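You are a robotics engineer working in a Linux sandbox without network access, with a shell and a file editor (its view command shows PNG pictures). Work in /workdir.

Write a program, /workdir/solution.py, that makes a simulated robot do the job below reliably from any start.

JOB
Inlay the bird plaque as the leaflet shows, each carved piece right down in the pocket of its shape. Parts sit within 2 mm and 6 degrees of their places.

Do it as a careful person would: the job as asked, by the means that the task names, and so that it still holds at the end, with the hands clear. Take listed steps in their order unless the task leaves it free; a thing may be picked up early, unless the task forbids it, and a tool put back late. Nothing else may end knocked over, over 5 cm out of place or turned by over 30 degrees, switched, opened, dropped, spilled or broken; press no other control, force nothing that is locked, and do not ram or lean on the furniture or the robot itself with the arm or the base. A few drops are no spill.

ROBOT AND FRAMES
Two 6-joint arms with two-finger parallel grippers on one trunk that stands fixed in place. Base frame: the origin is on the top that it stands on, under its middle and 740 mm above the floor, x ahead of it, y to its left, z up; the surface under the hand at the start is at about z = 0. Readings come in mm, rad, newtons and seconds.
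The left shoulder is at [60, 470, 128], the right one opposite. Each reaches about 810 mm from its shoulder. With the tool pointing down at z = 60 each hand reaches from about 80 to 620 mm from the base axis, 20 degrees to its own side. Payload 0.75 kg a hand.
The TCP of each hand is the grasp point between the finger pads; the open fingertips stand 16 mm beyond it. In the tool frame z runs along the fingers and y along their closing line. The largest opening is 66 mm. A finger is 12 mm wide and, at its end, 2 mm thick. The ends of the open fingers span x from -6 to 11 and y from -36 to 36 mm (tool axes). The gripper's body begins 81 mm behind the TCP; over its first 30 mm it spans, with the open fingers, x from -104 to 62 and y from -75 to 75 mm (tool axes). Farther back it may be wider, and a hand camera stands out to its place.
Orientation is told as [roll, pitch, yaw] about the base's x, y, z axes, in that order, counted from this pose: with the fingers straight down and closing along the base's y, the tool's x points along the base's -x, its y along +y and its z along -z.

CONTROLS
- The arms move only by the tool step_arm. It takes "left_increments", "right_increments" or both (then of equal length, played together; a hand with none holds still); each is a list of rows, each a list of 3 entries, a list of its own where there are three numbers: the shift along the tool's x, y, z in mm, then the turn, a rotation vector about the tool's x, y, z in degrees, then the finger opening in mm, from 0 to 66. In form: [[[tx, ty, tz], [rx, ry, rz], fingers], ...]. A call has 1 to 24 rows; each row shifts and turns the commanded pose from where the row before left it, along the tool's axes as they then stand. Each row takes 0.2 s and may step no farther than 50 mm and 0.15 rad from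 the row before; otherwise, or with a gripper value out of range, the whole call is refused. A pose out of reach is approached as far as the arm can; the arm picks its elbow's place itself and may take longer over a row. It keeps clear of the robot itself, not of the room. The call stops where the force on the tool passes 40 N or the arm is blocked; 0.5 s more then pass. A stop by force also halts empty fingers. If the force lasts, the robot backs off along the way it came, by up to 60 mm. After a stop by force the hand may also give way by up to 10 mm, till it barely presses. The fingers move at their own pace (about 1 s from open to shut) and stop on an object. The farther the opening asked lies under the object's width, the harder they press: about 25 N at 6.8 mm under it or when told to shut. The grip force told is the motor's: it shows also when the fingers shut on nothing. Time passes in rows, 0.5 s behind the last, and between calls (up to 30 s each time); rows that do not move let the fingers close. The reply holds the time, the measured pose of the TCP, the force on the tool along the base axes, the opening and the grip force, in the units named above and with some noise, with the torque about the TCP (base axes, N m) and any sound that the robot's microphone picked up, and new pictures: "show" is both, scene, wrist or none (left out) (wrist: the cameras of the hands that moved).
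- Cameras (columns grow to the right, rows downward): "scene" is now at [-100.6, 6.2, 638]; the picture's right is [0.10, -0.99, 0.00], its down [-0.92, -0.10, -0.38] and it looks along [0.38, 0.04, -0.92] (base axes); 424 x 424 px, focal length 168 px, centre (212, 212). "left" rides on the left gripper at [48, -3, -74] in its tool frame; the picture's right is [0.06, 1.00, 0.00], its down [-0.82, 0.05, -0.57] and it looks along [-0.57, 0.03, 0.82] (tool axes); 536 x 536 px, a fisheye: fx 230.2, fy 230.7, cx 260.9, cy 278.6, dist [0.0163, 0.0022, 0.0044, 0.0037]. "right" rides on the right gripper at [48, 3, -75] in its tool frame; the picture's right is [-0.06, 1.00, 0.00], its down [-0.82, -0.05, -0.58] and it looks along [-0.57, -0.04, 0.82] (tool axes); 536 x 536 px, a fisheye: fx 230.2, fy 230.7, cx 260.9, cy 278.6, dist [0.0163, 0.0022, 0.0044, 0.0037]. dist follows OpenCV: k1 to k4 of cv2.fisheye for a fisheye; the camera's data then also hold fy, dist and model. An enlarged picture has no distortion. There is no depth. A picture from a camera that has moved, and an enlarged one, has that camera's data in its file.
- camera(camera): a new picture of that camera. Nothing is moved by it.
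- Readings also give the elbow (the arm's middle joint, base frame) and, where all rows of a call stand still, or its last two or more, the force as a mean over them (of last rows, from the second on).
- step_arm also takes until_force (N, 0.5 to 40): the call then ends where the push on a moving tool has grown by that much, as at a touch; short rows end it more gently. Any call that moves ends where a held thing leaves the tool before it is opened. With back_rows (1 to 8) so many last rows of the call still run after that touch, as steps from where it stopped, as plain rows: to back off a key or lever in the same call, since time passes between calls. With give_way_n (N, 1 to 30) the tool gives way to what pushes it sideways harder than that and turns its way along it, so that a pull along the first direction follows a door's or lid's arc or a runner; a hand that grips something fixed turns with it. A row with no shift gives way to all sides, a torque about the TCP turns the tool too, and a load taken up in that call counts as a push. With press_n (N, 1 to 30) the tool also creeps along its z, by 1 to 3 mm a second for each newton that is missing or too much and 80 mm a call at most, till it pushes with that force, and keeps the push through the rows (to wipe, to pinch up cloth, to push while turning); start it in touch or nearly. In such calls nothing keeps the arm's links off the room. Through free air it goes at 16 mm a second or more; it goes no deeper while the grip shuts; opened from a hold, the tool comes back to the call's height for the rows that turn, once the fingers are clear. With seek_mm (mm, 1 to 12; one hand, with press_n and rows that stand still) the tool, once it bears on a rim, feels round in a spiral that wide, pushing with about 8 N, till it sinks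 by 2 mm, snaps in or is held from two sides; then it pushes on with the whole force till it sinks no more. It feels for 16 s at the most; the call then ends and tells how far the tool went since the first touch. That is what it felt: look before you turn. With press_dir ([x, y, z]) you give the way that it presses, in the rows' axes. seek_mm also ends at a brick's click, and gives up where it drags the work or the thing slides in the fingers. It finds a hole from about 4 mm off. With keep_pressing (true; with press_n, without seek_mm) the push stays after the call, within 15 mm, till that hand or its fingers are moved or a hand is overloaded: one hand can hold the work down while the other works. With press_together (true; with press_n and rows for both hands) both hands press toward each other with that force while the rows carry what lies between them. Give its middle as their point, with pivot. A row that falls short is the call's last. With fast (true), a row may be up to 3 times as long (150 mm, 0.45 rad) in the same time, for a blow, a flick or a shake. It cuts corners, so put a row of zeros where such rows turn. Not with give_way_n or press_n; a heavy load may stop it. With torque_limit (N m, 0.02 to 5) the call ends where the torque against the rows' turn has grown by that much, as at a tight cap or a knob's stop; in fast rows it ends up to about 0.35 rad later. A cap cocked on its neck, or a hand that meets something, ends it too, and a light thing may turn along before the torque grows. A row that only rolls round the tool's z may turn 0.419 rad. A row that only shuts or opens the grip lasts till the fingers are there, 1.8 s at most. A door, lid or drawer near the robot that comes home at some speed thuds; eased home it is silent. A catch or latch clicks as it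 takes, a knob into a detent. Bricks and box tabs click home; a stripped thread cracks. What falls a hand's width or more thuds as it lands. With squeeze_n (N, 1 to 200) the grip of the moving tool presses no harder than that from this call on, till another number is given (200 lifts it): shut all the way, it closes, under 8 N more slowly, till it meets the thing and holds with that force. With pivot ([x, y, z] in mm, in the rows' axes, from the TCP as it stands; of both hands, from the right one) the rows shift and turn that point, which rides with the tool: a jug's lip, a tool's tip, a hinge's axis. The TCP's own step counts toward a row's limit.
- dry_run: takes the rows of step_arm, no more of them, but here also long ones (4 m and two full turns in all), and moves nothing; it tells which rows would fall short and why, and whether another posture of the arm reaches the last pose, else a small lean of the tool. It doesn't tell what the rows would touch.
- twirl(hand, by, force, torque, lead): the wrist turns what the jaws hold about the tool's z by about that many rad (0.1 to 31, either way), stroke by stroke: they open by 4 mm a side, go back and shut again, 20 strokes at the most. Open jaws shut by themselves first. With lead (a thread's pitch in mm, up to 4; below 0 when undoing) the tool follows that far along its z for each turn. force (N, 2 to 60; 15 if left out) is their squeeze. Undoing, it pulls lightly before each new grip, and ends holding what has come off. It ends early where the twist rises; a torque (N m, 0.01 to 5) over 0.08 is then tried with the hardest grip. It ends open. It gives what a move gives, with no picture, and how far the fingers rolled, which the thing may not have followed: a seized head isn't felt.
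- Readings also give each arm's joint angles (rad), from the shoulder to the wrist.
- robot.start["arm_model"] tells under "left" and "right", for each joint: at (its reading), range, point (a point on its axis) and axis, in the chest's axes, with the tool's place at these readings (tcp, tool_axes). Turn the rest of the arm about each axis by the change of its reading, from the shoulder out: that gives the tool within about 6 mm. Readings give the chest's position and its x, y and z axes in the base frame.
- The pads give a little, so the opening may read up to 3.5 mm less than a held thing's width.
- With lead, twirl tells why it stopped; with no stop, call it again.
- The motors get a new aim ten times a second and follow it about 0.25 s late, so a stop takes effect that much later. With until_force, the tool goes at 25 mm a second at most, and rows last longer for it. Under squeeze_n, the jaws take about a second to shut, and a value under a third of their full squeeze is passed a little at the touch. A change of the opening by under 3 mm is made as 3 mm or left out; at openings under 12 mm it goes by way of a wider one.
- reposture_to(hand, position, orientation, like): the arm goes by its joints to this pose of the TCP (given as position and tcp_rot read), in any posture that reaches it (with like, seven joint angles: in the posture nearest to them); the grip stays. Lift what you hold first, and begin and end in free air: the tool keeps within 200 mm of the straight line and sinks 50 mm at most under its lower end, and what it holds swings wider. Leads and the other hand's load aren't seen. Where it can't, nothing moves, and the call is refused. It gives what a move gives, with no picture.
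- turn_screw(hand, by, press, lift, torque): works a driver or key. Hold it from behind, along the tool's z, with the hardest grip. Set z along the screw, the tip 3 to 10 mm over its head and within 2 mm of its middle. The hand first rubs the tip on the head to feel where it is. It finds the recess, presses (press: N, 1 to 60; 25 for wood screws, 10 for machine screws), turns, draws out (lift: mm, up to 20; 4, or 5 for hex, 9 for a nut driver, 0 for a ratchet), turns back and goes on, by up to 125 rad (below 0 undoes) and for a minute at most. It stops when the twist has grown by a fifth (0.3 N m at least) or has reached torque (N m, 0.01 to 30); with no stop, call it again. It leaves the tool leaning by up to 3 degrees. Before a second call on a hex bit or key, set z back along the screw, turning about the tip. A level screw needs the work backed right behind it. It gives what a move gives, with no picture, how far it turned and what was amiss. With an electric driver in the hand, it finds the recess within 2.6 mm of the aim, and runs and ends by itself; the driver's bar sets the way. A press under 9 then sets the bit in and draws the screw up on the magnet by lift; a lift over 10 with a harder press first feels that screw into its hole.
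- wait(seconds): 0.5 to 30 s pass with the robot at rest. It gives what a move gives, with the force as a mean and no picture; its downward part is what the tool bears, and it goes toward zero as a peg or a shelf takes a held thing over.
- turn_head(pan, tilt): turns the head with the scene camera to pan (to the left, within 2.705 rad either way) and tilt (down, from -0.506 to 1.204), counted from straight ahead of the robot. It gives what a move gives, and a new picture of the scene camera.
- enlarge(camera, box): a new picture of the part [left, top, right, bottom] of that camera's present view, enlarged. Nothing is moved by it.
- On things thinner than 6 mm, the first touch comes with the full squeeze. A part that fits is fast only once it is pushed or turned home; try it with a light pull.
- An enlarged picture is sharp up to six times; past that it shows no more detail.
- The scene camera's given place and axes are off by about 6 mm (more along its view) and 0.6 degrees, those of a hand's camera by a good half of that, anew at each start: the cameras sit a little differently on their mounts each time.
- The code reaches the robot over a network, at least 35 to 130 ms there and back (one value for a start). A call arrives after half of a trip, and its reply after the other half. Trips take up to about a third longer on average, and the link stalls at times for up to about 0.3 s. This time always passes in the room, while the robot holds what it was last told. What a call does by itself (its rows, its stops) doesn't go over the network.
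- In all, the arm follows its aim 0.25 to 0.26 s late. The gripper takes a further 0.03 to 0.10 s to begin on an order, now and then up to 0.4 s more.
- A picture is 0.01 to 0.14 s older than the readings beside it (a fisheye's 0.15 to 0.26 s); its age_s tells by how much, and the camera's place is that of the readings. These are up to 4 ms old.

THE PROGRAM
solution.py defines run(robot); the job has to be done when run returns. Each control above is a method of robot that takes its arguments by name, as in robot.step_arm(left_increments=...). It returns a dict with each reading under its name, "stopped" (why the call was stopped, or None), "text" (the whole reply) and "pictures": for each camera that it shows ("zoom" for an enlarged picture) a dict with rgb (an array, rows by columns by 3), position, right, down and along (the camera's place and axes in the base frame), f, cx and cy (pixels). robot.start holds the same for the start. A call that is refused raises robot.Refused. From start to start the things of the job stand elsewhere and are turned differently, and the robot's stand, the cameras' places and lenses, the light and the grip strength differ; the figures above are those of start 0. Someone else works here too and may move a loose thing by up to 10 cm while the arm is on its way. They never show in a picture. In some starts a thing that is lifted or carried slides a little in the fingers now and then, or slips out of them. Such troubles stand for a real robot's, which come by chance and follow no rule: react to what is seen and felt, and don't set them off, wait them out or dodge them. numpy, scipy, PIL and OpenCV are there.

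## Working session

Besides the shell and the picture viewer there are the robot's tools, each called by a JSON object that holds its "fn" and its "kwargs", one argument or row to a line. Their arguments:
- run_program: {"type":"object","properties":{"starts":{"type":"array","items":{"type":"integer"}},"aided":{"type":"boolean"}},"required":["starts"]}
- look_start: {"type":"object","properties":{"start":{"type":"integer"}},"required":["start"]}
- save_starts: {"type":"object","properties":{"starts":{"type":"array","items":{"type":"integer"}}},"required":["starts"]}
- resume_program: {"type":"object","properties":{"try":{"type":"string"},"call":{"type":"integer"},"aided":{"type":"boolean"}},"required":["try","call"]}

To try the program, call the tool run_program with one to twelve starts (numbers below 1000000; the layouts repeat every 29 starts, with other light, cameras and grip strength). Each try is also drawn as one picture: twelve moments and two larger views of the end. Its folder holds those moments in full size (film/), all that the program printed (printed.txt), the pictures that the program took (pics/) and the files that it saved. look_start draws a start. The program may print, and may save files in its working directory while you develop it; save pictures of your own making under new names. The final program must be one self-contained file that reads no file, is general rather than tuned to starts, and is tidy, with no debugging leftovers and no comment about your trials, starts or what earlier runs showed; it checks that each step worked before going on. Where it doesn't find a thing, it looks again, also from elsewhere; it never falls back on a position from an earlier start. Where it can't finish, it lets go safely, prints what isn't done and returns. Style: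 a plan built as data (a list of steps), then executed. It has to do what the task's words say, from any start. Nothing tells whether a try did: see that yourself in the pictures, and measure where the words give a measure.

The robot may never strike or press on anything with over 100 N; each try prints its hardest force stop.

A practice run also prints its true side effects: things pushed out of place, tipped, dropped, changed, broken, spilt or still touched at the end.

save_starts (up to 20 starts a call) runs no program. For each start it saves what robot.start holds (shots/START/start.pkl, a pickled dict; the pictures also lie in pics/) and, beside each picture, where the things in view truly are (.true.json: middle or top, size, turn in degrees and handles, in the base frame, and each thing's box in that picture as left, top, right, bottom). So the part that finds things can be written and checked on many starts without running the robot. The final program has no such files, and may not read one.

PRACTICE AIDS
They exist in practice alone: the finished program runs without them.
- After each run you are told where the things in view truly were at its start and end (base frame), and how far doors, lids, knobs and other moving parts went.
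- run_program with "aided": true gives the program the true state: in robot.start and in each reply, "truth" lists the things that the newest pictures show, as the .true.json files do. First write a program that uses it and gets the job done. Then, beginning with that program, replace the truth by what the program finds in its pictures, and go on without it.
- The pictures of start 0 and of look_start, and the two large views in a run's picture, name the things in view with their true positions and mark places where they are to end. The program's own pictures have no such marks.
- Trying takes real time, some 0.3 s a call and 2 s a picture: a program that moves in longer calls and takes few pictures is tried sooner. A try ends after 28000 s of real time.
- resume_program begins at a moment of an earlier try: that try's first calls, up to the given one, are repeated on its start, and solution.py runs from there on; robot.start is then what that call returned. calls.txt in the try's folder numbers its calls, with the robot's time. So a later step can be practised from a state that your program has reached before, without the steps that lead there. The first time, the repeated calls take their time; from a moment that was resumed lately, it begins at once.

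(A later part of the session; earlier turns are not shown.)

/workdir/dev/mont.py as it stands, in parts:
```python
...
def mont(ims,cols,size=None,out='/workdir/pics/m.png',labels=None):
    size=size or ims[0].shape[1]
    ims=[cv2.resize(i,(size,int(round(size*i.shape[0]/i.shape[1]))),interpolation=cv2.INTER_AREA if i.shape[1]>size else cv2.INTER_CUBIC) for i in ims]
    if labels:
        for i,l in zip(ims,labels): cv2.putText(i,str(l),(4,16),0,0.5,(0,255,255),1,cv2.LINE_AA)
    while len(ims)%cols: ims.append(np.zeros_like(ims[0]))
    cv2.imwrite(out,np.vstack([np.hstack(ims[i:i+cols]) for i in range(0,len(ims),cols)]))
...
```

```bash
cd /workdir && ls -la . src dev runs && cat src/a_geometry.py src/b_shapes.py
```

```text
.:
total 36
drwxr-xr-x  8 agent agent 4096 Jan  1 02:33 .
drwxr-xr-x 22 root  root  4096 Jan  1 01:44 ..
drwxr-xr-x  2 agent agent 4096 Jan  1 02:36 dev
drwxr-xr-x  2 agent agent 4096 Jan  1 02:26 pics
drwxr-xr-x  9 agent agent 4096 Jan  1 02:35 runs
drwxr-xr-x 31 agent agent 4096 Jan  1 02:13 shots
-rw-r--r--  1 agent agent 3629 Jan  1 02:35 solution.py
drwxr-xr-x  2 agent agent 4096 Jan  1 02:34 src
drwxr-xr-x  3 agent agent 4096 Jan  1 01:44 start0

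dev:
total 116
drwxr-xr-x 2 agent agent  4096 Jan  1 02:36 .
drwxr-xr-x 8 agent agent  4096 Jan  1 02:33 ..
-rw-r--r-- 1 agent agent   904 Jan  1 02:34 a1.py
-rw-r--r-- 1 agent agent   500 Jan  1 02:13 dev_list.py
-rw-r--r-- 1 agent agent  1197 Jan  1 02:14 e1.py
-rw-r--r-- 1 agent agent   424 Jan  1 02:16 e2.py
-rw-r--r-- 1 agent agent  1938 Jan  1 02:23 e3.py
-rw-r--r-- 1 agent agent  1242 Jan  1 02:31 e4.py
-rw-r--r-- 1 agent agent   819 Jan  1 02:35 e5.py
-rw-r--r-- 1 agent agent  2810 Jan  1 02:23 explib.py
-rw-r--r-- 1 agent agent  1112 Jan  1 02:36 f1.py
-rw-r--r-- 1 agent agent   687 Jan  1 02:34 lib.py
-rw-r--r-- 1 agent agent   359 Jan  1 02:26 m1.py
-rw-r--r-- 1 agent agent  1690 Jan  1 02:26 m2.py
-rw-r--r-- 1 agent agent  4021 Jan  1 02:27 m3.py
-rw-r--r-- 1 agent agent  4666 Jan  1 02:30 m3b.py
-rw-r--r-- 1 agent agent  1686 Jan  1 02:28 m4.py
-rw-r--r-- 1 agent agent  5850 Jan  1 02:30 m5.py
-rw-r--r-- 1 agent agent   593 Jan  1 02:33 m6.py
-rw-r--r-- 1 agent agent   702 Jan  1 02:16 mont.py
-rw-r--r-- 1 agent agent 10496 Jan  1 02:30 pieces.pkl
-rw-r--r-- 1 agent agent  3396 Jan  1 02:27 pockets.pkl
-rw-r--r-- 1 agent agent  3396 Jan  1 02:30 pockets2.pkl
-rw-r--r-- 1 agent agent  1142 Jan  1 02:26 poses23.pkl
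-rw-r--r-- 1 agent agent  3529 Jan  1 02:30 vis0.py

runs:
total 36
drwxr-xr-x 9 agent agent 4096 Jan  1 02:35 .
drwxr-xr-x 8 agent agent 4096 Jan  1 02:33 ..
drwxr-xr-x 3 agent agent 4096 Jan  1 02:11 002_start1
drwxr-xr-x 4 agent agent 4096 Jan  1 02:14 004_start0
drwxr-xr-x 4 agent agent 4096 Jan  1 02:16 005_start0
drwxr-xr-x 4 agent agent 4096 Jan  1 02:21 006_start0
drwxr-xr-x 4 agent agent 4096 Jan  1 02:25 007_start23
drwxr-xr-x 4 agent agent 4096 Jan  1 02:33 008_start0
drwxr-xr-x 4 agent agent 4096 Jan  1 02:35 009_start1

src:
total 32
drwxr-xr-x 2 agent agent 4096 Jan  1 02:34 .
drwxr-xr-x 8 agent agent 4096 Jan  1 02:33 ..
-rw-r--r-- 1 agent agent 2965 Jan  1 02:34 a_geometry.py
-rw-r--r-- 1 agent agent 8306 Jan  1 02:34 b_shapes.py
-rw-r--r-- 1 agent agent 6815 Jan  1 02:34 c_vision.py
import functools
import itertools
from dataclasses import dataclass

import cv2
import numpy as np
from scipy.ndimage import map_coordinates
from scipy.spatial.transform import Rotation

# ----------------------------------------------------------------------------- geometry
# Lengths are in mm and angles in rad. A pose is a 4 x 4 matrix.

inv = np.linalg.inv
norm = np.linalg.norm
DEG = np.pi / 180


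def pose(shift=(0, 0, 0), turn=(0, 0, 0)):
    """The pose with this origin and this rotation vector."""
    matrix = np.eye(4)
    matrix[:3, :3] = cv2.Rodrigues(np.array(turn, float))[0]
    matrix[:3, 3] = shift
    return matrix


def flat_pose(x, y, z, yaw):
    return pose((x, y, z), (0, 0, yaw))


def turn_of(matrix):
    return Rotation.from_matrix(matrix[:3, :3]).as_rotvec()


def yaw_of(matrix):
    return np.arctan2(matrix[1, 0] - matrix[0, 1], matrix[0, 0] + matrix[1, 1])


def tilt_of(matrix):
    return np.arccos(np.clip(matrix[2, 2], -1, 1))


def carry(matrix, points):
    return np.asarray(points, float) @ matrix[:3, :3].T + matrix[:3, 3]


def raised(matrix, height):
    return pose((0, 0, height)) @ matrix


def wrap(angle):
    return (angle + np.pi) % (2 * np.pi) - np.pi


def unit(vectors):
    return vectors / (norm(vectors, axis=-1, keepdims=True) + 1e-12)


def at_height(points, z):
    return np.column_stack([points, np.broadcast_to(z, len(points))])


def inward_normals(polygon):
    sides = unit(np.roll(polygon, -1, 0) - polygon)
    return np.column_stack([-sides[:, 1], sides[:, 0]])


def inset(polygon, margin):
    """An anticlockwise polygon with every side moved inward by the margin."""
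    after = inward_normals(polygon)
    before = np.roll(after, 1, 0)
    return polygon + margin * (after + before) / (1 + (after * before).sum(1))[:, None]


def depth_inside(polygon, points):
    """How far each point lies inside the polygon (below zero: outside)."""
    sides = np.roll(polygon, -1, 0) - polygon
    offsets = points[:, None, :2] - polygon
    share = np.clip((offsets * sides).sum(2) / (sides ** 2).sum(1), 0, 1)
    distance = norm(offsets - share[..., None] * sides, axis=2).min(1)
    spans = (offsets[..., 1] >= 0) != (offsets[..., 1] >= sides[:, 1])
    left = (sides[:, 0] * offsets[..., 1] - sides[:, 1] * offsets[..., 0] > 0) == (sides[:, 1] > 0)
    return np.where((spans & left).sum(1) % 2 == 1, distance, -distance)


def along_sides(polygon, spacing, trim=0.6):
    """Points spread along a polygon's sides, clear of the corners, and the side of each."""
    points, sides = [], []
    for index, (start, end) in enumerate(zip(polygon, np.roll(polygon, -1, 0))):
        length = norm(end - start)
        count = max(1, round((length - 2 * trim) / spacing))
        reach = trim + (np.arange(count) + 0.5) / count * (length - 2 * trim)
        points.append(start + np.outer(reach / length, end - start))
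        sides += [index] * count
    return np.vstack(points), np.array(sides)


# ----------------------------------------------------------------------------- the kit's shapes

CLEARANCE = 0.6
POCKET_DEPTH = 5.55

POCKET_OUTLINES = {
    "body": [(-29.91, 32.56), (-23.19, 24.62), (-24.96, 4.55), (-22.78, -8.27), (-15.54, -24.96),
             (-7.17, -32.78), (1.62, -38.42), (18.37, -36.09), (25.83, -38.03), (29.59, -43.67),
             (27.95, -12.65), (24.56, -1.67), (10.12, 19.76), (6.55, 36.72), (3.30, 41.85),
             (-3.26, 44.53), (-11.53, 43.39), (-19.03, 37.58)],
    "wing": [(-2.61, 27.35), (-6.94, 27.29), (-14.54, 21.44), (-15.74, 9.47), (-13.25, -1.26),
             (-2.60, -24.38), (10.17, -23.07), (16.24, -23.71), (15.23, -4.66), (12.14, 5.04)],
    "tail": [(-13.76, 15.93), (-6.39, -12.77), (4.96, -14.59), (16.39, -14.59), (1.80, 15.93)],
    "branch": [(-28.62, 11.67), (-31.91, 3.56), (-29.68, -3.23), (6.98, -9.38), (32.12, -8.80),
               (35.71, 0.50), (8.43, 6.46)],
    "long leaf": [(29.30, -0.27), (15.20, 7.68), (-0.13, 11.14), (-16.14, 7.55), (-27.42, -0.27),
                  (-16.50, -7.90), (-2.22, -10.84), (12.65, -8.30)],
    "short leaf": [(20.10, 0.71), (8.87, 10.41), (-3.28, 12.79), (-13.69, 7.91), (-19.09, 0.71),
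                   (-12.10, -8.81), (0.07, -13.28), (12.45, -8.50)],
    "berry": [(9.61 * np.cos(k * np.pi / 8), 9.61 * np.sin(k * np.pi / 8)) for k in range(16)],
}
HEIGHTS = {"body": 19.4, "wing": 16.9, "tail": 17.7, "branch": 16.3,
           "long leaf": 17.0, "short leaf": 17.05, "berry": 17.1}
PLAQUE_HALF, PLAQUE_HEIGHT = 105.0, 24.0
TRAY_FLOOR = 6.3

# name: (kind of piece, x, y, yaw in degrees), from the plaque's middle, the bird's head toward +y
POCKETS = {
    "body": ("body", -7.53, 13.47, 0.0),
    "wing": ("wing", 0.37, 4.77, 0.0),
    "tail": ("tail", 22.78, -48.04, 0.0),
    "branch": ("branch", -36.39, -39.39, 0.0),
    "left long leaf": ("long leaf", -67.19, 17.79, 102.94),
    "upper long leaf": ("long leaf", 62.34, 61.27, 52.90),
    "lower long leaf": ("long leaf", 69.23, -42.20, -52.17),
    "upper short leaf": ("short leaf", -66.10, 72.52, 126.59),
    "right short leaf": ("short leaf", 68.55, 7.86, 11.61),
    "lower short leaf": ("short leaf", -66.57, -74.13, -143.31),
    "upper berry": ("berry", 19.97, 77.91, 0.0),
    "lower berry": ("berry", -12.01, -77.99, 0.0),
}


def kind_of(pocket):
    return POCKETS[pocket][0]


def seat(pocket):
    """The pose of the seated piece in the plaque's frame; the wing's pocket is in the body."""
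    _, x, y, yaw = POCKETS[pocket]
    z = PLAQUE_HEIGHT - POCKET_DEPTH
    if pocket == "wing":
        z += HEIGHTS["body"] - POCKET_DEPTH
    return flat_pose(x, y, z, yaw * DEG)


def pocket_outline(pocket):
    return carry(seat(pocket), at_height(np.array(POCKET_OUTLINES[kind_of(pocket)]), 0))[:, :2]


@dataclass
class Edges:
    """Points on a model's edges, with the edges' directions.

    polarity is 1 where the picture is brighter to the left of the direction, -1 where it is
    brighter to the right, and 0 where either may be.
    """
    points: np.ndarray
    directions: np.ndarray
    polarity: np.ndarray

    @staticmethod
    def around(polygon, z, spacing, polarity=0):
        points, sides = along_sides(polygon, spacing)
        directions = unit(np.roll(polygon, -1, 0) - polygon)[sides]
        return Edges(at_height(points, z), at_height(directions, 0), np.full(len(points), polarity))

    @staticmethod
    def join(parts):
        return Edges(*(np.concatenate(column) for column in
                       zip(*((e.points, e.directions, e.polarity) for e in parts))))

    def __getitem__(self, keep):
        return Edges(self.points[keep], self.directions[keep], self.polarity[keep])

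    def __len__(self):
        return len(self.points)

    def moved(self, matrix):
        return Edges(carry(matrix, self.points), self.directions @ matrix[:3, :3].T, self.polarity)

    def facing(self, eye):
        """Above zero where the eye is on the outer side of an outline's edge."""
        sight = unit(eye - self.points)
        return sight[:, 0] * self.directions[:, 1] - sight[:, 1] * self.directions[:, 0]


def sight_at(points, eye, z):
    """Where the lines from the eye through the points cross the height z."""
    return points + (eye - points) * ((z - points[:, 2]) / (eye[2] - points[:, 2]))[:, None]


class Piece:
    """A carved piece: an upright prism whose frame lies in the middle of its underside."""

    def __init__(self, kind):
        self.kind = kind
        self.height = HEIGHTS[kind]
        self.outline = inset(np.array(POCKET_OUTLINES[kind]), CLEARANCE)
        self.radius = norm(self.outline, axis=1).max()
        self.middle = np.array([0, 0, self.height / 2])
        self.corners = np.vstack([at_height(self.outline, z) for z in (0, self.height)])
        spacing = 1.5 if kind == "body" else 1.0
        self.top = Edges.around(self.outline, self.height, spacing)
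        self.foot = Edges.around(self.outline, 0, spacing)
        self.marks = self.top[:0]
        if kind == "body":
            wing = pocket_outline("wing") - seat("body")[:2, 3]
            self.marks = Edges.around(wing, self.height, spacing)

    def edges(self, eye):
        """The edges that show from the eye, which is given in the piece's frame."""
        top_facing = self.top.facing(eye)
        parts = [self.top[(top_facing < 0) | (top_facing > 0.08)], self.marks]
        walls = [self.foot[self.foot.facing(eye) > 0.08]]
        facing = -(inward_normals(self.outline) * unit(eye - self.corners[:len(self.outline)])[:, :2]).sum(1)
        heights = np.arange(1.5, self.height - 1, 1.5)
        for corner, this, last in zip(self.outline, facing, np.roll(facing, 1)):
            if this * last < 0 and max(this, last) > 0.05:
                points = at_height(np.tile(corner, (len(heights), 1)), heights)
                walls.append(Edges(points, np.tile([0.0, 0, 1], (len(heights), 1)), np.zeros(len(heights))))
        walls = Edges.join(walls)
        parts.append(walls[depth_inside(self.outline, sight_at(walls.points, eye, self.height)) < -0.3])
        return Edges.join(parts)

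    def hides(self, points, eye, margin=1.0):
        """Which points lie behind or within the piece as seen from the eye (all in its frame)."""
        hidden = np.zeros(len(points), bool)
        near = norm(np.cross(points - self.middle, unit(eye - points)), axis=1) < self.radius + 12 + margin
        for z in np.linspace(0, self.height, 5):
            test = near & (points[:, 2] < z + 1)
            hidden[test] |= depth_inside(self.outline, sight_at(points[test], eye, z)) > -margin
        return hidden


PIECES = {kind: Piece(kind) for kind in POCKET_OUTLINES}


class Plaque:
    """The dark plaque with its pale pocket floors; its frame lies in the middle of its underside."""

    outline = PLAQUE_HALF * np.array([(-1, -1), (1, -1), (1, 1), (-1, 1)], float)
    middle = np.array([0, 0, PLAQUE_HEIGHT])
    radius = 150.0

    def __init__(self):
        self.filled = set()
        self.top = Edges.around(self.outline, PLAQUE_HEIGHT, 4.0, -1)
        self.foot = Edges.around(self.outline, 0, 4.0, -1)
        self.outlines = {name: pocket_outline(name) for name in POCKETS if name != "wing"}
        self.rims = {name: Edges.around(outline, PLAQUE_HEIGHT, 2.0, 1)
                     for name, outline in self.outlines.items()}

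    def edges(self, eye):
        """The border, the rims of the pale floors that show, and the pieces already inlaid."""
        floor = PLAQUE_HEIGHT - POCKET_DEPTH
        parts = [self.top[self.top.facing(eye) < 0], self.foot[self.foot.facing(eye) > 0]]
        for name, rim in self.rims.items():
            if name not in self.filled:
                near = rim[rim.facing(eye) >= 0]
                far = rim[rim.facing(eye) < 0].moved(pose((0, 0, -POCKET_DEPTH)))
                parts.append(near[depth_inside(self.outlines[name], sight_at(near.points, eye, floor)) > 0.3])
                parts.append(far[depth_inside(self.outlines[name], sight_at(far.points, eye, PLAQUE_HEIGHT)) > 0.5])
        edges = Edges.join(parts)
        for name in self.filled:
            into = inv(seat(name))
            edges = edges[~PIECES[kind_of(name)].hides(carry(into, edges.points), carry(into, eye), 2.0)]
        return edges
```

```bash
cd /workdir && cat src/c_vision.py dev/lib.py dev/explib.py dev/mont.py dev/f1.py
```

```text
# ----------------------------------------------------------------------------- seeing

class View:
    """A picture with its camera: a pinhole, or a fisheye when it has distortion terms."""

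    def __init__(self, picture):
        self.rgb = picture["rgb"]
        self.size = self.rgb.shape[0]
        left, _, right = np.linalg.svd(np.column_stack([picture[k] for k in ("right", "down", "along")]))
        self.pose = pose(picture["position"])
        self.pose[:3, :3] = left @ right
        self.focal = np.array([picture["f"], picture.get("fy", picture["f"])], float)
        self.centre = np.array([picture["cx"], picture["cy"]]) - 0.5
        self.dist = picture.get("dist")

    def _stretch(self, angle):
        return 1 + angle ** 2 * np.polyval(self.dist[::-1], angle ** 2)

    def project(self, points):
        """Pixels of points given in the camera's frame."""
        if self.dist is None:
            return points[..., :2] / np.maximum(points[..., 2:], 1e-3) * self.focal + self.centre
        spread = np.hypot(points[..., 0], points[..., 1]) + 1e-9
        angle = np.arctan2(spread, points[..., 2])
        return points[..., :2] * (angle * self._stretch(angle) / spread)[..., None] * self.focal + self.centre

    def rays(self, pixels):
        """Directions, in the camera's frame, of these pixels."""
        flat = (np.asarray(pixels, float) - self.centre) / self.focal
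        if self.dist is None:
            return unit(np.concatenate([flat, np.ones_like(flat[..., :1])], -1))
        angle = bent = norm(flat, axis=-1, keepdims=True)
        for _ in range(6):
            angle = bent / self._stretch(angle)
        return np.concatenate([unit(flat) * np.sin(angle), np.cos(angle)], -1)

    def shows(self, pixels, margin=3):
        inside = ((pixels > margin) & (pixels < self.size - 1 - margin)).all(-1)
        if self.dist is not None:
            inside &= norm(pixels - self.centre, axis=-1) < 0.49 * self.size - margin
        return inside

    def smooth(self):
        return cv2.GaussianBlur(self.rgb.astype(np.float32), (0, 0), 0.6 if self.dist is not None else 0.9)

    def sample(self, pixels):
        return np.stack([map_coordinates(self.smooth[..., k], [pixels[..., 1], pixels[..., 0]],
                                         order=1, mode="nearest") for k in range(3)], -1)


@dataclass
class Fit:
    """A model's pose in the camera's frame, and how well the picture bears it out."""
    pose: np.ndarray
    support: float
    count: int
    spread: np.ndarray


def measure_edges(view, edges, reach):
    """Looks across each edge (camera frame) for a step in the picture, up to reach pixels away.

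    Gives the edges that are in view, their normals in the picture, the pixels of the best steps
    and the weight that each step deserves.
    """
    pixels = view.project(edges.points)
    keep = view.shows(pixels) & (edges.points[:, 2] > 5)
    edges, pixels = edges[keep], pixels[keep]
    tangents = unit(view.project(edges.points + 0.05 * edges.directions) - pixels)
    normals = np.column_stack([tangents[:, 1], -tangents[:, 0]])
    step = 0.5 if reach < 8 else 1.0
    offsets = np.arange(-reach - step, reach + 1.5 * step, step)
    lines = pixels[:, None] + offsets[:, None] * normals[:, None]
    colours = sum(view.sample(lines + side * tangents[:, None]) for side in (-1, 0, 1)) / 3
    slope = np.gradient(colours, step, axis=1)
    signed = 1.7 * slope[..., 1] * edges.polarity[:, None]
    strength = np.where(edges.polarity[:, None] == 0, norm(slope, axis=2), signed)
    before, here, after = strength[:, :-2], strength[:, 1:-1], strength[:, 2:]
    contrast = here / (colours[:, 1:-1].mean(2) + 25)
    merit = np.where((here >= before) & (here > after), np.sqrt(np.maximum(contrast, 0)), 0)
    best = (merit * np.exp(-0.7 * (offsets[1:-1] / reach) ** 2)).argmax(1)
    before, here, after, merit = (a[np.arange(len(best)), best] for a in (before, here, after, merit))
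    shift = offsets[1:-1][best] + step * 0.5 * (before - after) / np.minimum(before - 2 * here + after, -1e-6)
    weights = np.clip((merit ** 2 - 0.015) / 0.035, 0, 1)
    return edges, normals, pixels + np.clip(shift, -reach - 1, reach + 1)[:, None] * normals, weights


def fit_edges(views, model, start, reaches, trust, hidden=None):
    """Moves a model from its start pose (camera frame) until its edges lie on those in the views.

    reaches: how far to search in each round, in mm at the model.
    trust: how far the start may be off, as three shifts and three turns about the model's axes.
    hidden: tells which points (camera frame) something else covers.
    """
    centre = pose(model.middle)
    current = start @ centre
    stiffness = np.diag(1 / np.square(trust))
    for reach in reaches:
        frame = current @ inv(centre)
        edges = model.edges(inv(frame)[:3, 3]).moved(frame)
        if hidden is not None:
            edges = edges[~hidden(edges.points)]
        found = []
        for view in views:
            pixels = max(reach * view.focal[0] / norm(current[:3, 3]), 2.0)
            seen, normals, targets, weights = measure_edges(view, edges, pixels)
            noise = 0.25 if view.dist is not None else 0.45
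            found.append((view, carry(inv(current), seen.points), normals, targets, weights, pixels, noise))
        if sum(len(f[1]) for f in found) < 12:
            return Fit(frame, 0.0, 0, np.array(trust, float))
        for softness in (0.6, 0.4, 0.25, 0.2):
            hessian = stiffness.copy()
            away = inv(start @ centre) @ current
            gradient = stiffness @ np.concatenate([away[:3, 3], turn_of(away)])
            agreeing = total = 0
            for view, points, normals, targets, weights, pixels, noise in found:
                placed = carry(current, points)
                here = view.project(placed)
                errors = ((here - targets) * normals).sum(1)
                slide = np.column_stack([((view.project(placed + 0.01 * axis) - here) * normals).sum(1) / 0.01
                                         for axis in current[:3, :3].T])
                jacobian = np.hstack([slide, np.cross(points, slide)])
                scale = max(softness * pixels, 1.5 * noise)
                weight = weights / (1 + (errors / scale) ** 2) ** 2 / (3 * scale ** 2)
                hessian += jacobian.T @ (jacobian * weight[:, None])
                gradient += jacobian.T @ (weight * errors)
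                agreeing += ((np.abs(errors) < 2.5 * noise) & (weights > 0.15)).sum()
                total += len(errors)
            change = -np.linalg.solve(hessian, gradient)
            current = current @ pose(change[:3], change[3:])
    return Fit(current @ inv(centre), agreeing / total, int(agreeing), np.sqrt(np.diag(inv(hessian))))


import glob,pickle,sys,time
for f in sorted(glob.glob('/workdir/src/[a-y]_*.py')): exec(compile(open(f).read(),f,'exec'))
sys.path.insert(0,'/workdir/dev')
from mont import mont
np.set_printoptions(precision=2,suppress=True,linewidth=220)
def draw(view,model,T,im=None,col=(255,255,0),hidden=None,gain=1.3,up=1):
    if im is None: im=cv2.resize(np.clip(view.rgb[...,::-1]*gain,0,255).astype(np.uint8),None,fx=up,fy=up,interpolation=cv2.INTER_CUBIC)
    P=model.edges(inv(T)[:3,3]).moved(T).points
    if hidden: P=P[~hidden(P)]
    for u,v in (view.project(P)+.5)*up-.5:
        if abs(u)<5000 and abs(v)<5000: cv2.circle(im,(int(u*16),int(v*16)),10,col,-1,cv2.LINE_AA,4)
    return im
import numpy as np, cv2, pickle, time, os
from scipy.spatial.transform import Rotation as Rot
R0=np.diag([-1.,1.,-1.])
def rpy2R(r): return Rot.from_euler('xyz',r).as_matrix()@R0
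LOG=[]
class Arm:
    def __init__(s,robot,side):
        s.r=robot; s.side=side; s.last=robot.start
        s.p=np.array(robot.start[side+'_position'],float); s.R=rpy2R(robot.start[side+'_tcp_rot']); s.g=66.
    def rows(s,p,R,g,step=40,ang=0.13,n=None):
        d=np.asarray(p,float)-s.p; rv=Rot.from_matrix(s.R.T@R).as_rotvec()
        n=n or max(1,int(np.ceil(max(np.linalg.norm(d)/step,np.linalg.norm(rv)/ang))))
        rows=[]; Rc=s.R.copy()
        for i in range(n):
            rows.append([list(map(float,Rc.T@d/n)),list(map(float,np.degrees(rv/n))),float(g)])
            Rc=Rc@Rot.from_rotvec(rv/n).as_matrix()
        return rows
    def go(s,p,R=None,g=None,step=40,n=None,**kw):
        R=s.R if R is None else R; g=s.g if g is None else g
        rows=s.rows(p,R,g,step,n=n)
        for i in range(0,len(rows),24):
            s.last=s.r.step_arm(**{s.side+'_increments':rows[i:i+24]},**kw)
        s.p=np.array(p,float); s.R=R; s.g=g
        o=s.last
        print(s.side,'t',o['clock'],'cmd',np.round(s.p,1),np.round(Rot.from_matrix(s.R@R0).as_euler('xyz'),3),'got',o[s.side+'_position'],o[s.side+'_tcp_rot'],'F',o[s.side+'_contact_force'],'w',o[s.side+'_gripper_width'],o['stopped'])
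        return o
def keep(tag,o):
    LOG.append((tag,o)); return o
def dump():
    pickle.dump(LOG,open('log.pkl','wb'))
def project(c,P):
    P=np.atleast_2d(np.asarray(P,float))-c['position']
    x,y,z=P@c['right'],P@c['down'],P@c['along']
    if 'dist' in c:
        r=np.hypot(x,y)+1e-9; th=np.arctan2(r,z); k=c['dist']
        td=th*(1+k[0]*th**2+k[1]*th**4+k[2]*th**6+k[3]*th**8)
        return np.c_[c['cx']+c['f']*td*x/r,c['cy']+c['fy']*td*y/r]
    return np.c_[c['cx']+c['f']*x/z,c['cy']+c['f']*y/z]
def zoom(robot,cam,c,P,half):
    u,v=project(c,P)[0]; n=c['rgb'].shape[0]
    u=min(max(u,half),n-half); v=min(max(v,half),n-half)
    return robot.enlarge(camera=cam,box=[int(u-half),int(v-half),int(u+half),int(v+half)])
def ik(side,p,R):
    s=1 if side=='left' else -1
    z=R[:,2]; w=np.asarray(p,float)-200*z-np.array([60,470*s,128.])
    hd=np.arctan2(w[1],w[0]); r=np.hypot(w[0],w[1]); d=np.linalg.norm(w)
    a,b=305.94,300.
    if d>a+b: return None
    q2=np.arctan2(r,w[2])-np.arccos((a*a+d*d-b*b)/(2*a*d))
    e=np.array([a*np.sin(q2),a*np.cos(q2)])
    fa=np.arctan2(r-e[0],w[2]-e[1]); q2-=0.1974
    F=Rot.from_euler('ZY',[hd,fa]).as_matrix()
    q5,q6,q7=Rot.from_matrix(F.T@R).as_euler('ZYZ')
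    return np.array([-s*hd,q2,fa-q2,q5,q6,q7]),d,np.array([60+e[0]*np.cos(hd),470*s+e[0]*np.sin(hd),128+e[1]])
def ok(side,p,R):
    k=ik(side,p,R)
    return k is not None and k[1]<590 and abs(k[2][1])<485
import cv2,numpy as np,sys
def mont(ims,cols,size=None,out='/workdir/pics/m.png',labels=None):
    size=size or ims[0].shape[1]
    ims=[cv2.resize(i,(size,int(round(size*i.shape[0]/i.shape[1]))),interpolation=cv2.INTER_AREA if i.shape[1]>size else cv2.INTER_CUBIC) for i in ims]
    if labels:
        for i,l in zip(ims,labels): cv2.putText(i,str(l),(4,16),0,0.5,(0,255,255),1,cv2.LINE_AA)
    while len(ims)%cols: ims.append(np.zeros_like(ims[0]))
    cv2.imwrite(out,np.vstack([np.hstack(ims[i:i+cols]) for i in range(0,len(ims),cols)]))
if __name__=='__main__':
    mont([cv2.imread(f) for f in sys.argv[3:]],int(sys.argv[1]),int(sys.argv[2]),labels=[f.split('/')[-1][:-4] for f in sys.argv[3:]])
from lib import *
import explib
from scipy.optimize import least_squares
def toolpose(o,s):
    T=pose(o[s+'_position']); T[:3,:3]=explib.rpy2R(o[s+'_tcp_rot']); return T
L=pickle.load(open('/workdir/runs/009_start1/log.pkl','rb'))
o=L[0][1]; v=View(L[1][1]['pictures']['zoom']); M=inv(toolpose(o,'left'))@v.pose; print(M)
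def tri(a,b,gap):
    ra,rb=v.rays(np.array([a,b],float))@M[:3,:3].T; ra/=ra[2]; rb/=rb[2]; t=gap/(rb[1]-ra[1]); return M[:3,3]+t*ra,M[:3,3]+t*rb
print(tri((116,239),(401,257),66)); print(tri((123,274),(392,291),66)); print(tri((108,239),(409,257),70))
for px,y in [((0,527),-33),((463,535),33)]:
    r=M[:3,:3]@v.rays(np.array(px,float)); print(M[:3,3]+r*(y-M[1,3])/r[1])
Ms={}
for s in range(29):
    d=pickle.load(open(f'/workdir/shots/{s}/start.pkl','rb'))
    for side in ('left','right'):
        M=inv(toolpose(d,side))@View(d['pictures'][side]).pose; Ms.setdefault(side,[]).append(np.r_[M[:3,3],turn_of(M)/DEG,d['pictures'][side]['f'],d['pictures'][side]['cx'],d['pictures'][side]['cy'],d[side+'_gripper_width']])
for side in Ms: print(side,np.mean(Ms[side],0),np.std(Ms[side],0))
```

View /workdir/start0/pics/000_scene.png

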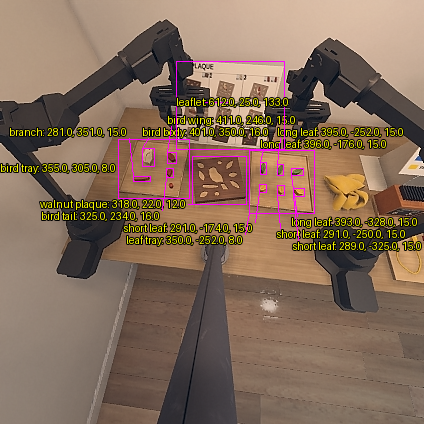

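View /workdir/start0/pics/000_left.png

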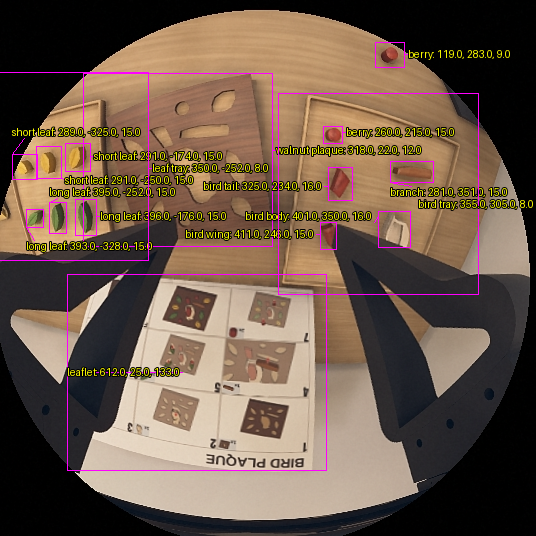

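```bash
cd /workdir && cat dev/m5.py dev/e5.py dev/e4.py; ls shots/0 shots/0/pics; python3 -c "
import json
d=json.load(open('shots/0/pics/'+sorted(__import__('os').listdir('shots/0/pics'))[-1]))
print(json.dumps(d)[:3000])"
```

```text
from vis0 import *
np.set_printoptions(precision=2,suppress=True,linewidth=200)
V,depth,poses=pickle.load(open('pockets2.pkl','rb'))
def canon(P,i,j):
    d=P[i]-P[j]; a=np.arctan2(d[1],d[0]); return (P-cen(P))@R2(a)
a=np.arange(16)*np.pi/8
wingpx=np.array([(847,163),(824,165),(786,197),(783,263),(797,318),(862,436),(930,424),(959,427),(950,325),(932,275)],float)
bp=inset(V['body'],.6); sc=np.linalg.norm(bp[0]-bp[6])/np.hypot(666-853,107-466)
W=(wingpx-[666,107])*[sc,-sc]; d=np.array([853-666,107-466.]); e=bp[6]-bp[0]; W=W@R2(np.arctan2(e[1],e[0])-np.arctan2(d[1],d[0])).T+bp[0]
G=groups('/workdir/runs/007_start23/log.pkl'); G.update({k:v for k,v in groups('/workdir/runs/006_start0/log.pkl').items() if 'leaf' in k})
def verts(O,h,H,hd):
    X=[np.c_[O,np.full(len(O),h)],np.c_[O,np.zeros(len(O))]]
    if H is not None: X+=[np.c_[H,np.full(len(H),h)],np.c_[H,np.full(len(H),h-hd)]]
    return np.vstack(X)
def edges(O,h,H,eye,step):
    n=len(O); d=np.roll(O,-1,0)-O; no=np.c_[d[:,1],-d[:,0]]/np.linalg.norm(d,axis=1)[:,None]; fr=((eye[:2]-O)*no).sum(1)/eye[2]
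    X=verts(O,h,H,6); S=[]
    def add(i,j,ty):
        for u in seg_samples(X[i],X[j],step,0.6): S.append((i,j,u,ty))
    for i in range(n):
        j=(i+1)%n
        if fr[i]<0: add(i,j,0)
        if fr[i]>0.08: add(i,j,1); add(n+i,n+j,2)
        if fr[i]*fr[i-1]<0 and max(fr[i],fr[i-1])>0.05: add(i,n+i,3)
    if H is not None:
        for i in range(len(H)): add(2*n+i,2*n+(i+1)%len(H),4)
    return np.array(S)
def pts(X,S):
    I,J=S[:,0].astype(int),S[:,1].astype(int); D=X[J]-X[I]; return X[I]+S[:,2:3]*D,D/np.linalg.norm(D,axis=1)[:,None]
def cgrad(c,img,T,P,D,half):
    g=0
    for ch in range(3):
        uv,n,s,pr=profile(c,img[ch],T,P,D,half); g=g+np.gradient(pr,s,axis=1)**2
    return uv,n,s,np.sqrt(g)
def coarse(c,T0,O,h,H,yaws):
    im=cv2.resize(np.log(c.rgb.astype(np.float32)+10),None,fx=.25,fy=.25,interpolation=cv2.INTER_AREA)
    gx,gy=cv2.Sobel(im,-1,1,0)/8,cv2.Sobel(im,-1,0,1)/8; maps=[]
    for k in range(8):
        g=np.linalg.norm(gx*np.cos(k*np.pi/8)+gy*np.sin(k*np.pi/8),axis=2); o=np.linalg.norm(-gx*np.sin(k*np.pi/8)+gy*np.cos(k*np.pi/8),axis=2); g=np.maximum(g-o,0)
        maps.append(np.pad(cv2.GaussianBlur(g/(g+0.03),(0,0),.7),100))
    best=(0,)
    for y in yaws:
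      for dz in (-4,0,4):
        T=T0@ex([0,0,0,0,0,y]); T[:3,3]*=1+dz/100; P,D=pts(verts(O,h,H,6),edges(O,h,H,inv(T)[:3,3],2)); uv=c.proj(ap(T,P)); t=c.proj(ap(T,P+.1*D))-uv
        k=np.round((np.arctan2(t[:,1],t[:,0])+np.pi/2)/(np.pi/8)).astype(int)%8; q=np.round((uv+.5)/4-.5).astype(int)+100
        sc=sum(maps[kk][v-30:v+31,u-30:u+31] for kk,(u,v) in zip(k,q))/len(k)
        if sc.max()>best[0]:
            j,i=np.unravel_index(sc.argmax(),sc.shape); best=(sc.max(),T,uv+4*np.array([i-30,j-30]),P,y)
    _,T,q,P,y=best
    r=least_squares(lambda v:(c.proj(ap(T@ex(np.r_[v[:3],0,0,v[3]]),P))-q).ravel(),np.zeros(4)); v=r.x
    return T@ex(np.r_[v[:3],0,0,v[3]]),best[0],y
out={}; ims=[]
for name,PO,h,yaw0 in [('bird body',V['body'],20,0),('bird wing',None,18,0),('bird tail',V['tail'],18,0),('branch',V['branch'],17,0),('berry',9.61*np.c_[np.cos(a),np.sin(a)],18,0),('long leaf',canon(V['L2'],0,4),18,90),('short leaf',canon(V['S1'],0,4),18,90)]:
    if name=='bird wing': PO=Wfit
    c0=cen(PO); PO=PO-c0; H=W-c0 if name=='bird body' else None; cl=.6
    views=[]
    for k in G:
        if k[:-1]!=name: continue
        c=cams(G[k])[1]
        if c.f[0]<300: continue
        ts=truth(G[k][0],name); t=min(ts,key=lambda t:np.linalg.norm(c.proj(ap(inv(c.T),t['centre']))-268))
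        T0=inv(c.T)@SE(Rz(np.radians(t['yaw']+yaw0)),[*t['centre'][:2],6])
        yaws=np.radians(np.arange(-14,15,3)); yaws=np.r_[yaws,yaws+np.pi] if 'leaf' in name else yaws
        T,s,y=coarse(c,T0,inset(PO,cl),h,H,yaws); 
        views.append([c,T,[cv2.GaussianBlur(c.rgb[...,ch].astype(np.float32),(0,0),0.9) for ch in range(3)],T.copy(),k,round(np.degrees(y))])
    for it,half in enumerate([12,8,5,4,3,3]):
        M=[]; O=inset(PO,cl)
        for c,T,img,*_ in views:
            S=edges(O,h,H,inv(T)[:3,3],0.7); P,D=pts(verts(O,h,H,6),S); uv,n,s,g=cgrad(c,img,T,P,D,half); d,b,okk=peak(s,g); m=okk&(b>2)
            M.append((c,S[m],uv[m]+n[m]*d[m,None],n[m]))
        nh=0 if H is None else 2*len(H)
        def res(v):
            X=verts(inset(PO,cl+v[0]*(name!='berry')),h+v[1],None if H is None else H+v[2:2+nh].reshape(-1,2),6); R=[]
            for i,(c,S,q,n) in enumerate(M):
                w=v[2+nh+6*i:][:6]; R.append(((c.proj(ap(views[i][1]@ex(w*[1,1,1,.02,.02,.02]),pts(X,S)[0]))-q)*n).sum(1))
            return np.concatenate(R+[v[:2+nh]*(30 if it<2 else 1),v[2+nh:]*.3])
        r=least_squares(res,np.zeros(2+nh+6*len(M)),loss='cauchy',f_scale=half/6,max_nfev=10); v=r.x
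        cl+=v[0]*(name!='berry'); h+=v[1]
        if H is not None: H=H+v[2:2+nh].reshape(-1,2)
        for i in range(len(M)): views[i][1]=views[i][1]@ex(v[2+nh+6*i:][:6]*[1,1,1,.02,.02,.02])
    ty=np.concatenate([m[1][:,3] for m in M]); f=r.fun[:len(ty)]
    print(name,'c',round(cl,3),'h',round(h,2),'res',np.median(np.abs(f)).round(2),[(k,np.median(f[ty==k]).round(2),np.median(np.abs(f[ty==k])).round(2)) for k in range(5) if (ty==k).any()],[v[5] for v in views])
    print('   tilt vs readings',[np.degrees(Rot.from_matrix((v[3][:3,:3].T@v[1][:3,:3])).as_rotvec())[:2].round(1).tolist() for v in views])
    if H is not None: Wfit=H+c0; print(Wfit.round(2).tolist())
    out[name]=(PO,cl,h,[(v[4],v[1]) for v in views])
    for c,T,*_ in views[1:5:2]:
        im=np.clip(c.rgb[...,::-1]*1.4,0,255).astype(np.uint8); O=inset(PO,cl)
        for u,v in c.proj(ap(T,pts(verts(O,h,H,6),edges(O,h,H,inv(T)[:3,3],1.5))[0])): cv2.circle(im,(int(u*16),int(v*16)),16,(255,255,0),-1,cv2.LINE_AA,4)
        ims.append(im)
pickle.dump((out,Wfit),open('pieces.pkl','wb')); mont(ims,5,380)
def run(robot):
    L=Arm(robot,'left'); Rr=Arm(robot,'right')
    L.go([320,300,150],rpy2R([0,0,0])); Rr.go([330,-260,150],rpy2R([0,0,0]))
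    for A in (L,Rr):
        for g in (66,30):
            A.go(A.p,g=g); o=A.go(A.p,n=2,show='wrist'); keep(f'{A.side}{g}',o); c=o['pictures'][A.side]
            R=rpy2R(o[A.side+'_tcp_rot']); P=np.array(o[A.side+'_position'])+R@[0,0,10]
            keep(f'{A.side}{g}',zoom(robot,A.side,c,P,115 if g==66 else 70))
    # the other hand's camera on this hand's fingers
    L.go([300,60,150],rpy2R([0,0,0]),g=30)
    for k,(p,r) in enumerate([([300,-90,150],[0,-0.75,1.57]),([205,-55,150],[0,-0.75,0.8])]):
        Rr.go(p,rpy2R(r),g=66); o=Rr.go(Rr.p,n=2,show='wrist'); keep(f'x{k}',o)
        keep(f'x{k}',zoom(robot,'right',o['pictures']['right'],[300,60,165],70))
    dump()
def run(robot):
    L=Arm(robot,'left'); Rr=Arm(robot,'right')
    Rr.go([330,-300,200],rpy2R([0,0,0]))
    L.go([300,70,120],rpy2R([0,0,0]),g=20)
    def st(tag,dp=(0,0,0),dr=(0,0,0),pic=False,n=1):
        o=L.go(L.p+dp,Rot.from_rotvec(np.radians(dr)).as_matrix()@L.R,n=n,**({'show':'wrist'} if pic else {}))
        o['cmd']=(L.p.copy(),L.R.copy()); keep(tag,o)
    st('down',(0,0,-55),pic=True,n=4)
    st('still',pic=True)
    o=robot.wait(seconds=3); o['cmd']=(L.p.copy(),L.R.copy()); keep('wait',o)
    for ax in range(3):
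        d=np.eye(3)[ax]
        for sg,n in ((1,8),(-1,16),(1,8)):
            for i in range(n): st(f'ax{ax}',d*sg*1.0,pic=i%2==1)
    for sg,n in ((1,6),(-1,12),(1,6)):
        for i in range(n): st('yaw',dr=(0,0,.4*sg),pic=i%2==1)
    # decaying dither
    for k in range(4):
        st('jump',np.random.RandomState(k).randn(3)*[10,10,4]); 
        rows=[]
        prev=np.zeros(6)
        for j,a in enumerate([1,-.85,.7,-.55,.4,-.25,.12,0]):
            cur=a*np.array([4,4,4,1,1,1.]); d=cur-prev; prev=cur
            rows.append([list(map(float,d[:3])),list(map(float,d[3:])),20.])
        o=robot.step_arm(left_increments=rows,show='wrist'); o['cmd']=(L.p.copy(),L.R.copy()); keep('dither',o)
    dump()
shots/0:
pics
start.pkl

shots/0/pics:
000_left.json
000_left.png
000_left.true.json
000_right.json
000_right.png
000_right.true.json
000_scene.json
000_scene.png
000_scene.true.json
{"time_s": 0.0, "things": [{"name": "walnut plaque", "centre": [318.0, 22.0, 12.0], "size": [210.0, 210.0, 24.0], "yaw": -77.0, "tilt": 0, "foot_top_z": [0.0, 24.0], "box": [192, 156, 246, 204]}, {"name": "bird body", "centre": [401.0, 350.0, 16.0], "size": [58.0, 86.0, 20.0], "yaw": -102.0, "tilt": 0, "foot_top_z": [6.0, 26.0], "box": [142, 148, 154, 166]}, {"name": "bird wing", "centre": [411.0, 246.0, 15.0], "size": [31.0, 51.0, 18.0], "yaw": -65.0, "tilt": 0, "foot_top_z": [6.0, 25.0], "box": [167, 152, 176, 163]}, {"name": "bird tail", "centre": [325.0, 234.0, 16.0], "size": [29.0, 30.0, 20.0], "yaw": -125.0, "tilt": 0, "foot_top_z": [6.0, 26.0], "box": [166, 168, 173, 177]}, {"name": "branch", "centre": [281.0, 351.0, 15.0], "size": [66.0, 15.0, 18.0], "yaw": -80.0, "tilt": 0, "foot_top_z": [6.0, 24.0], "box": [133, 176, 150, 181]}, {"name": "long leaf", "centre": [396.0, -176.0, 15.0],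 "size": [21.0, 55.0, 18.0], "yaw": -91.0, "tilt": 0, "foot_top_z": [6.0, 25.0], "box": [260, 162, 266, 174]}, {"name": "long leaf", "centre": [395.0, -252.0, 15.0], "size": [21.0, 55.0, 18.0], "yaw": -106.0, "tilt": 0, "foot_top_z": [6.0, 25.0], "box": [277, 164, 283, 175]}, {"name": "long leaf", "centre": [393.0, -328.0, 15.0], "size": [21.0, 55.0, 18.0], "yaw": -151.0, "tilt": 0, "foot_top_z": [6.0, 25.0], "box": [291, 168, 303, 175]}, {"name": "short leaf", "centre": [291.0, -174.0, 15.0], "size": [25.0, 38.0, 18.0], "yaw": -121.0, "tilt": 0, "foot_top_z": [6.0, 25.0], "box": [259, 184, 266, 192]}, {"name": "short leaf", "centre": [291.0, -250.0, 15.0], "size": [25.0, 38.0, 18.0], "yaw": -81.0, "tilt": 0, "foot_top_z": [6.0, 25.0], "box": [277, 185, 284, 195]}, {"name": "short leaf", "centre": [289.0, -325.0, 15.0], "size": [25.0, 38.0, 18.0], "yaw": -26.0, "tilt": 0, "foot_top_z": [6.0, 25.0], "box": [293, 188, 304, 196]}, {"name": "berry", "centre": [119.0, 283.0, 9.0], "size": [18.0, 18.0, 18.0], "yaw": -159.0, "tilt": 0, "foot_top_z": [0.0, 19.0]}, {"name": "berry", "centre": [260.0, 215.0, 15.0], "size": [18.0, 18.0, 18.0], "yaw": -90.0, "tilt": 0, "foot_top_z": [6.0, 25.0]}, {"name": "leaf tray", "centre": [350.0, -252.0, 8.0], "size": [260.0, 290.0, 15.0], "yaw": -91.0, "tilt": 0, "foot_top_z": [0.0, 15.0], "box": [249, 150, 314, 213]}, {"name": "bird tray", "centre": [355.0, 305.0, 8.0], "size": [260.0, 290.0, 15.0], "yaw": -90.0, "tilt": 0, "foot_top_z": [0.0, 15.0], "box": [118, 139, 189, 198]}, {"name": "leaflet", "centre": [612.0, 25.0, 133.0], "size": [420.0, 193.0, 265.0], "yaw": -90.0, "tilt": 0, "foot_top_z": [0.0, 265.0], "box": [176, 61, 284, 149]}]}
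```

```bash
cd /workdir && cat > dev/f2.py <<'E'
from lib import *
L=pickle.load(open('/workdir/runs/009_start1/log.pkl','rb'))
ims=[]
for t,o in L[:4]:
    p=o['pictures']; p=p.get('zoom') or p['left']
    ims.append((255*(p['rgb'][...,::-1]/255.)**0.55).astype(np.uint8))
mont(ims,2,700)
E
cd dev && python3 f2.py
```

```text
(no output)
```

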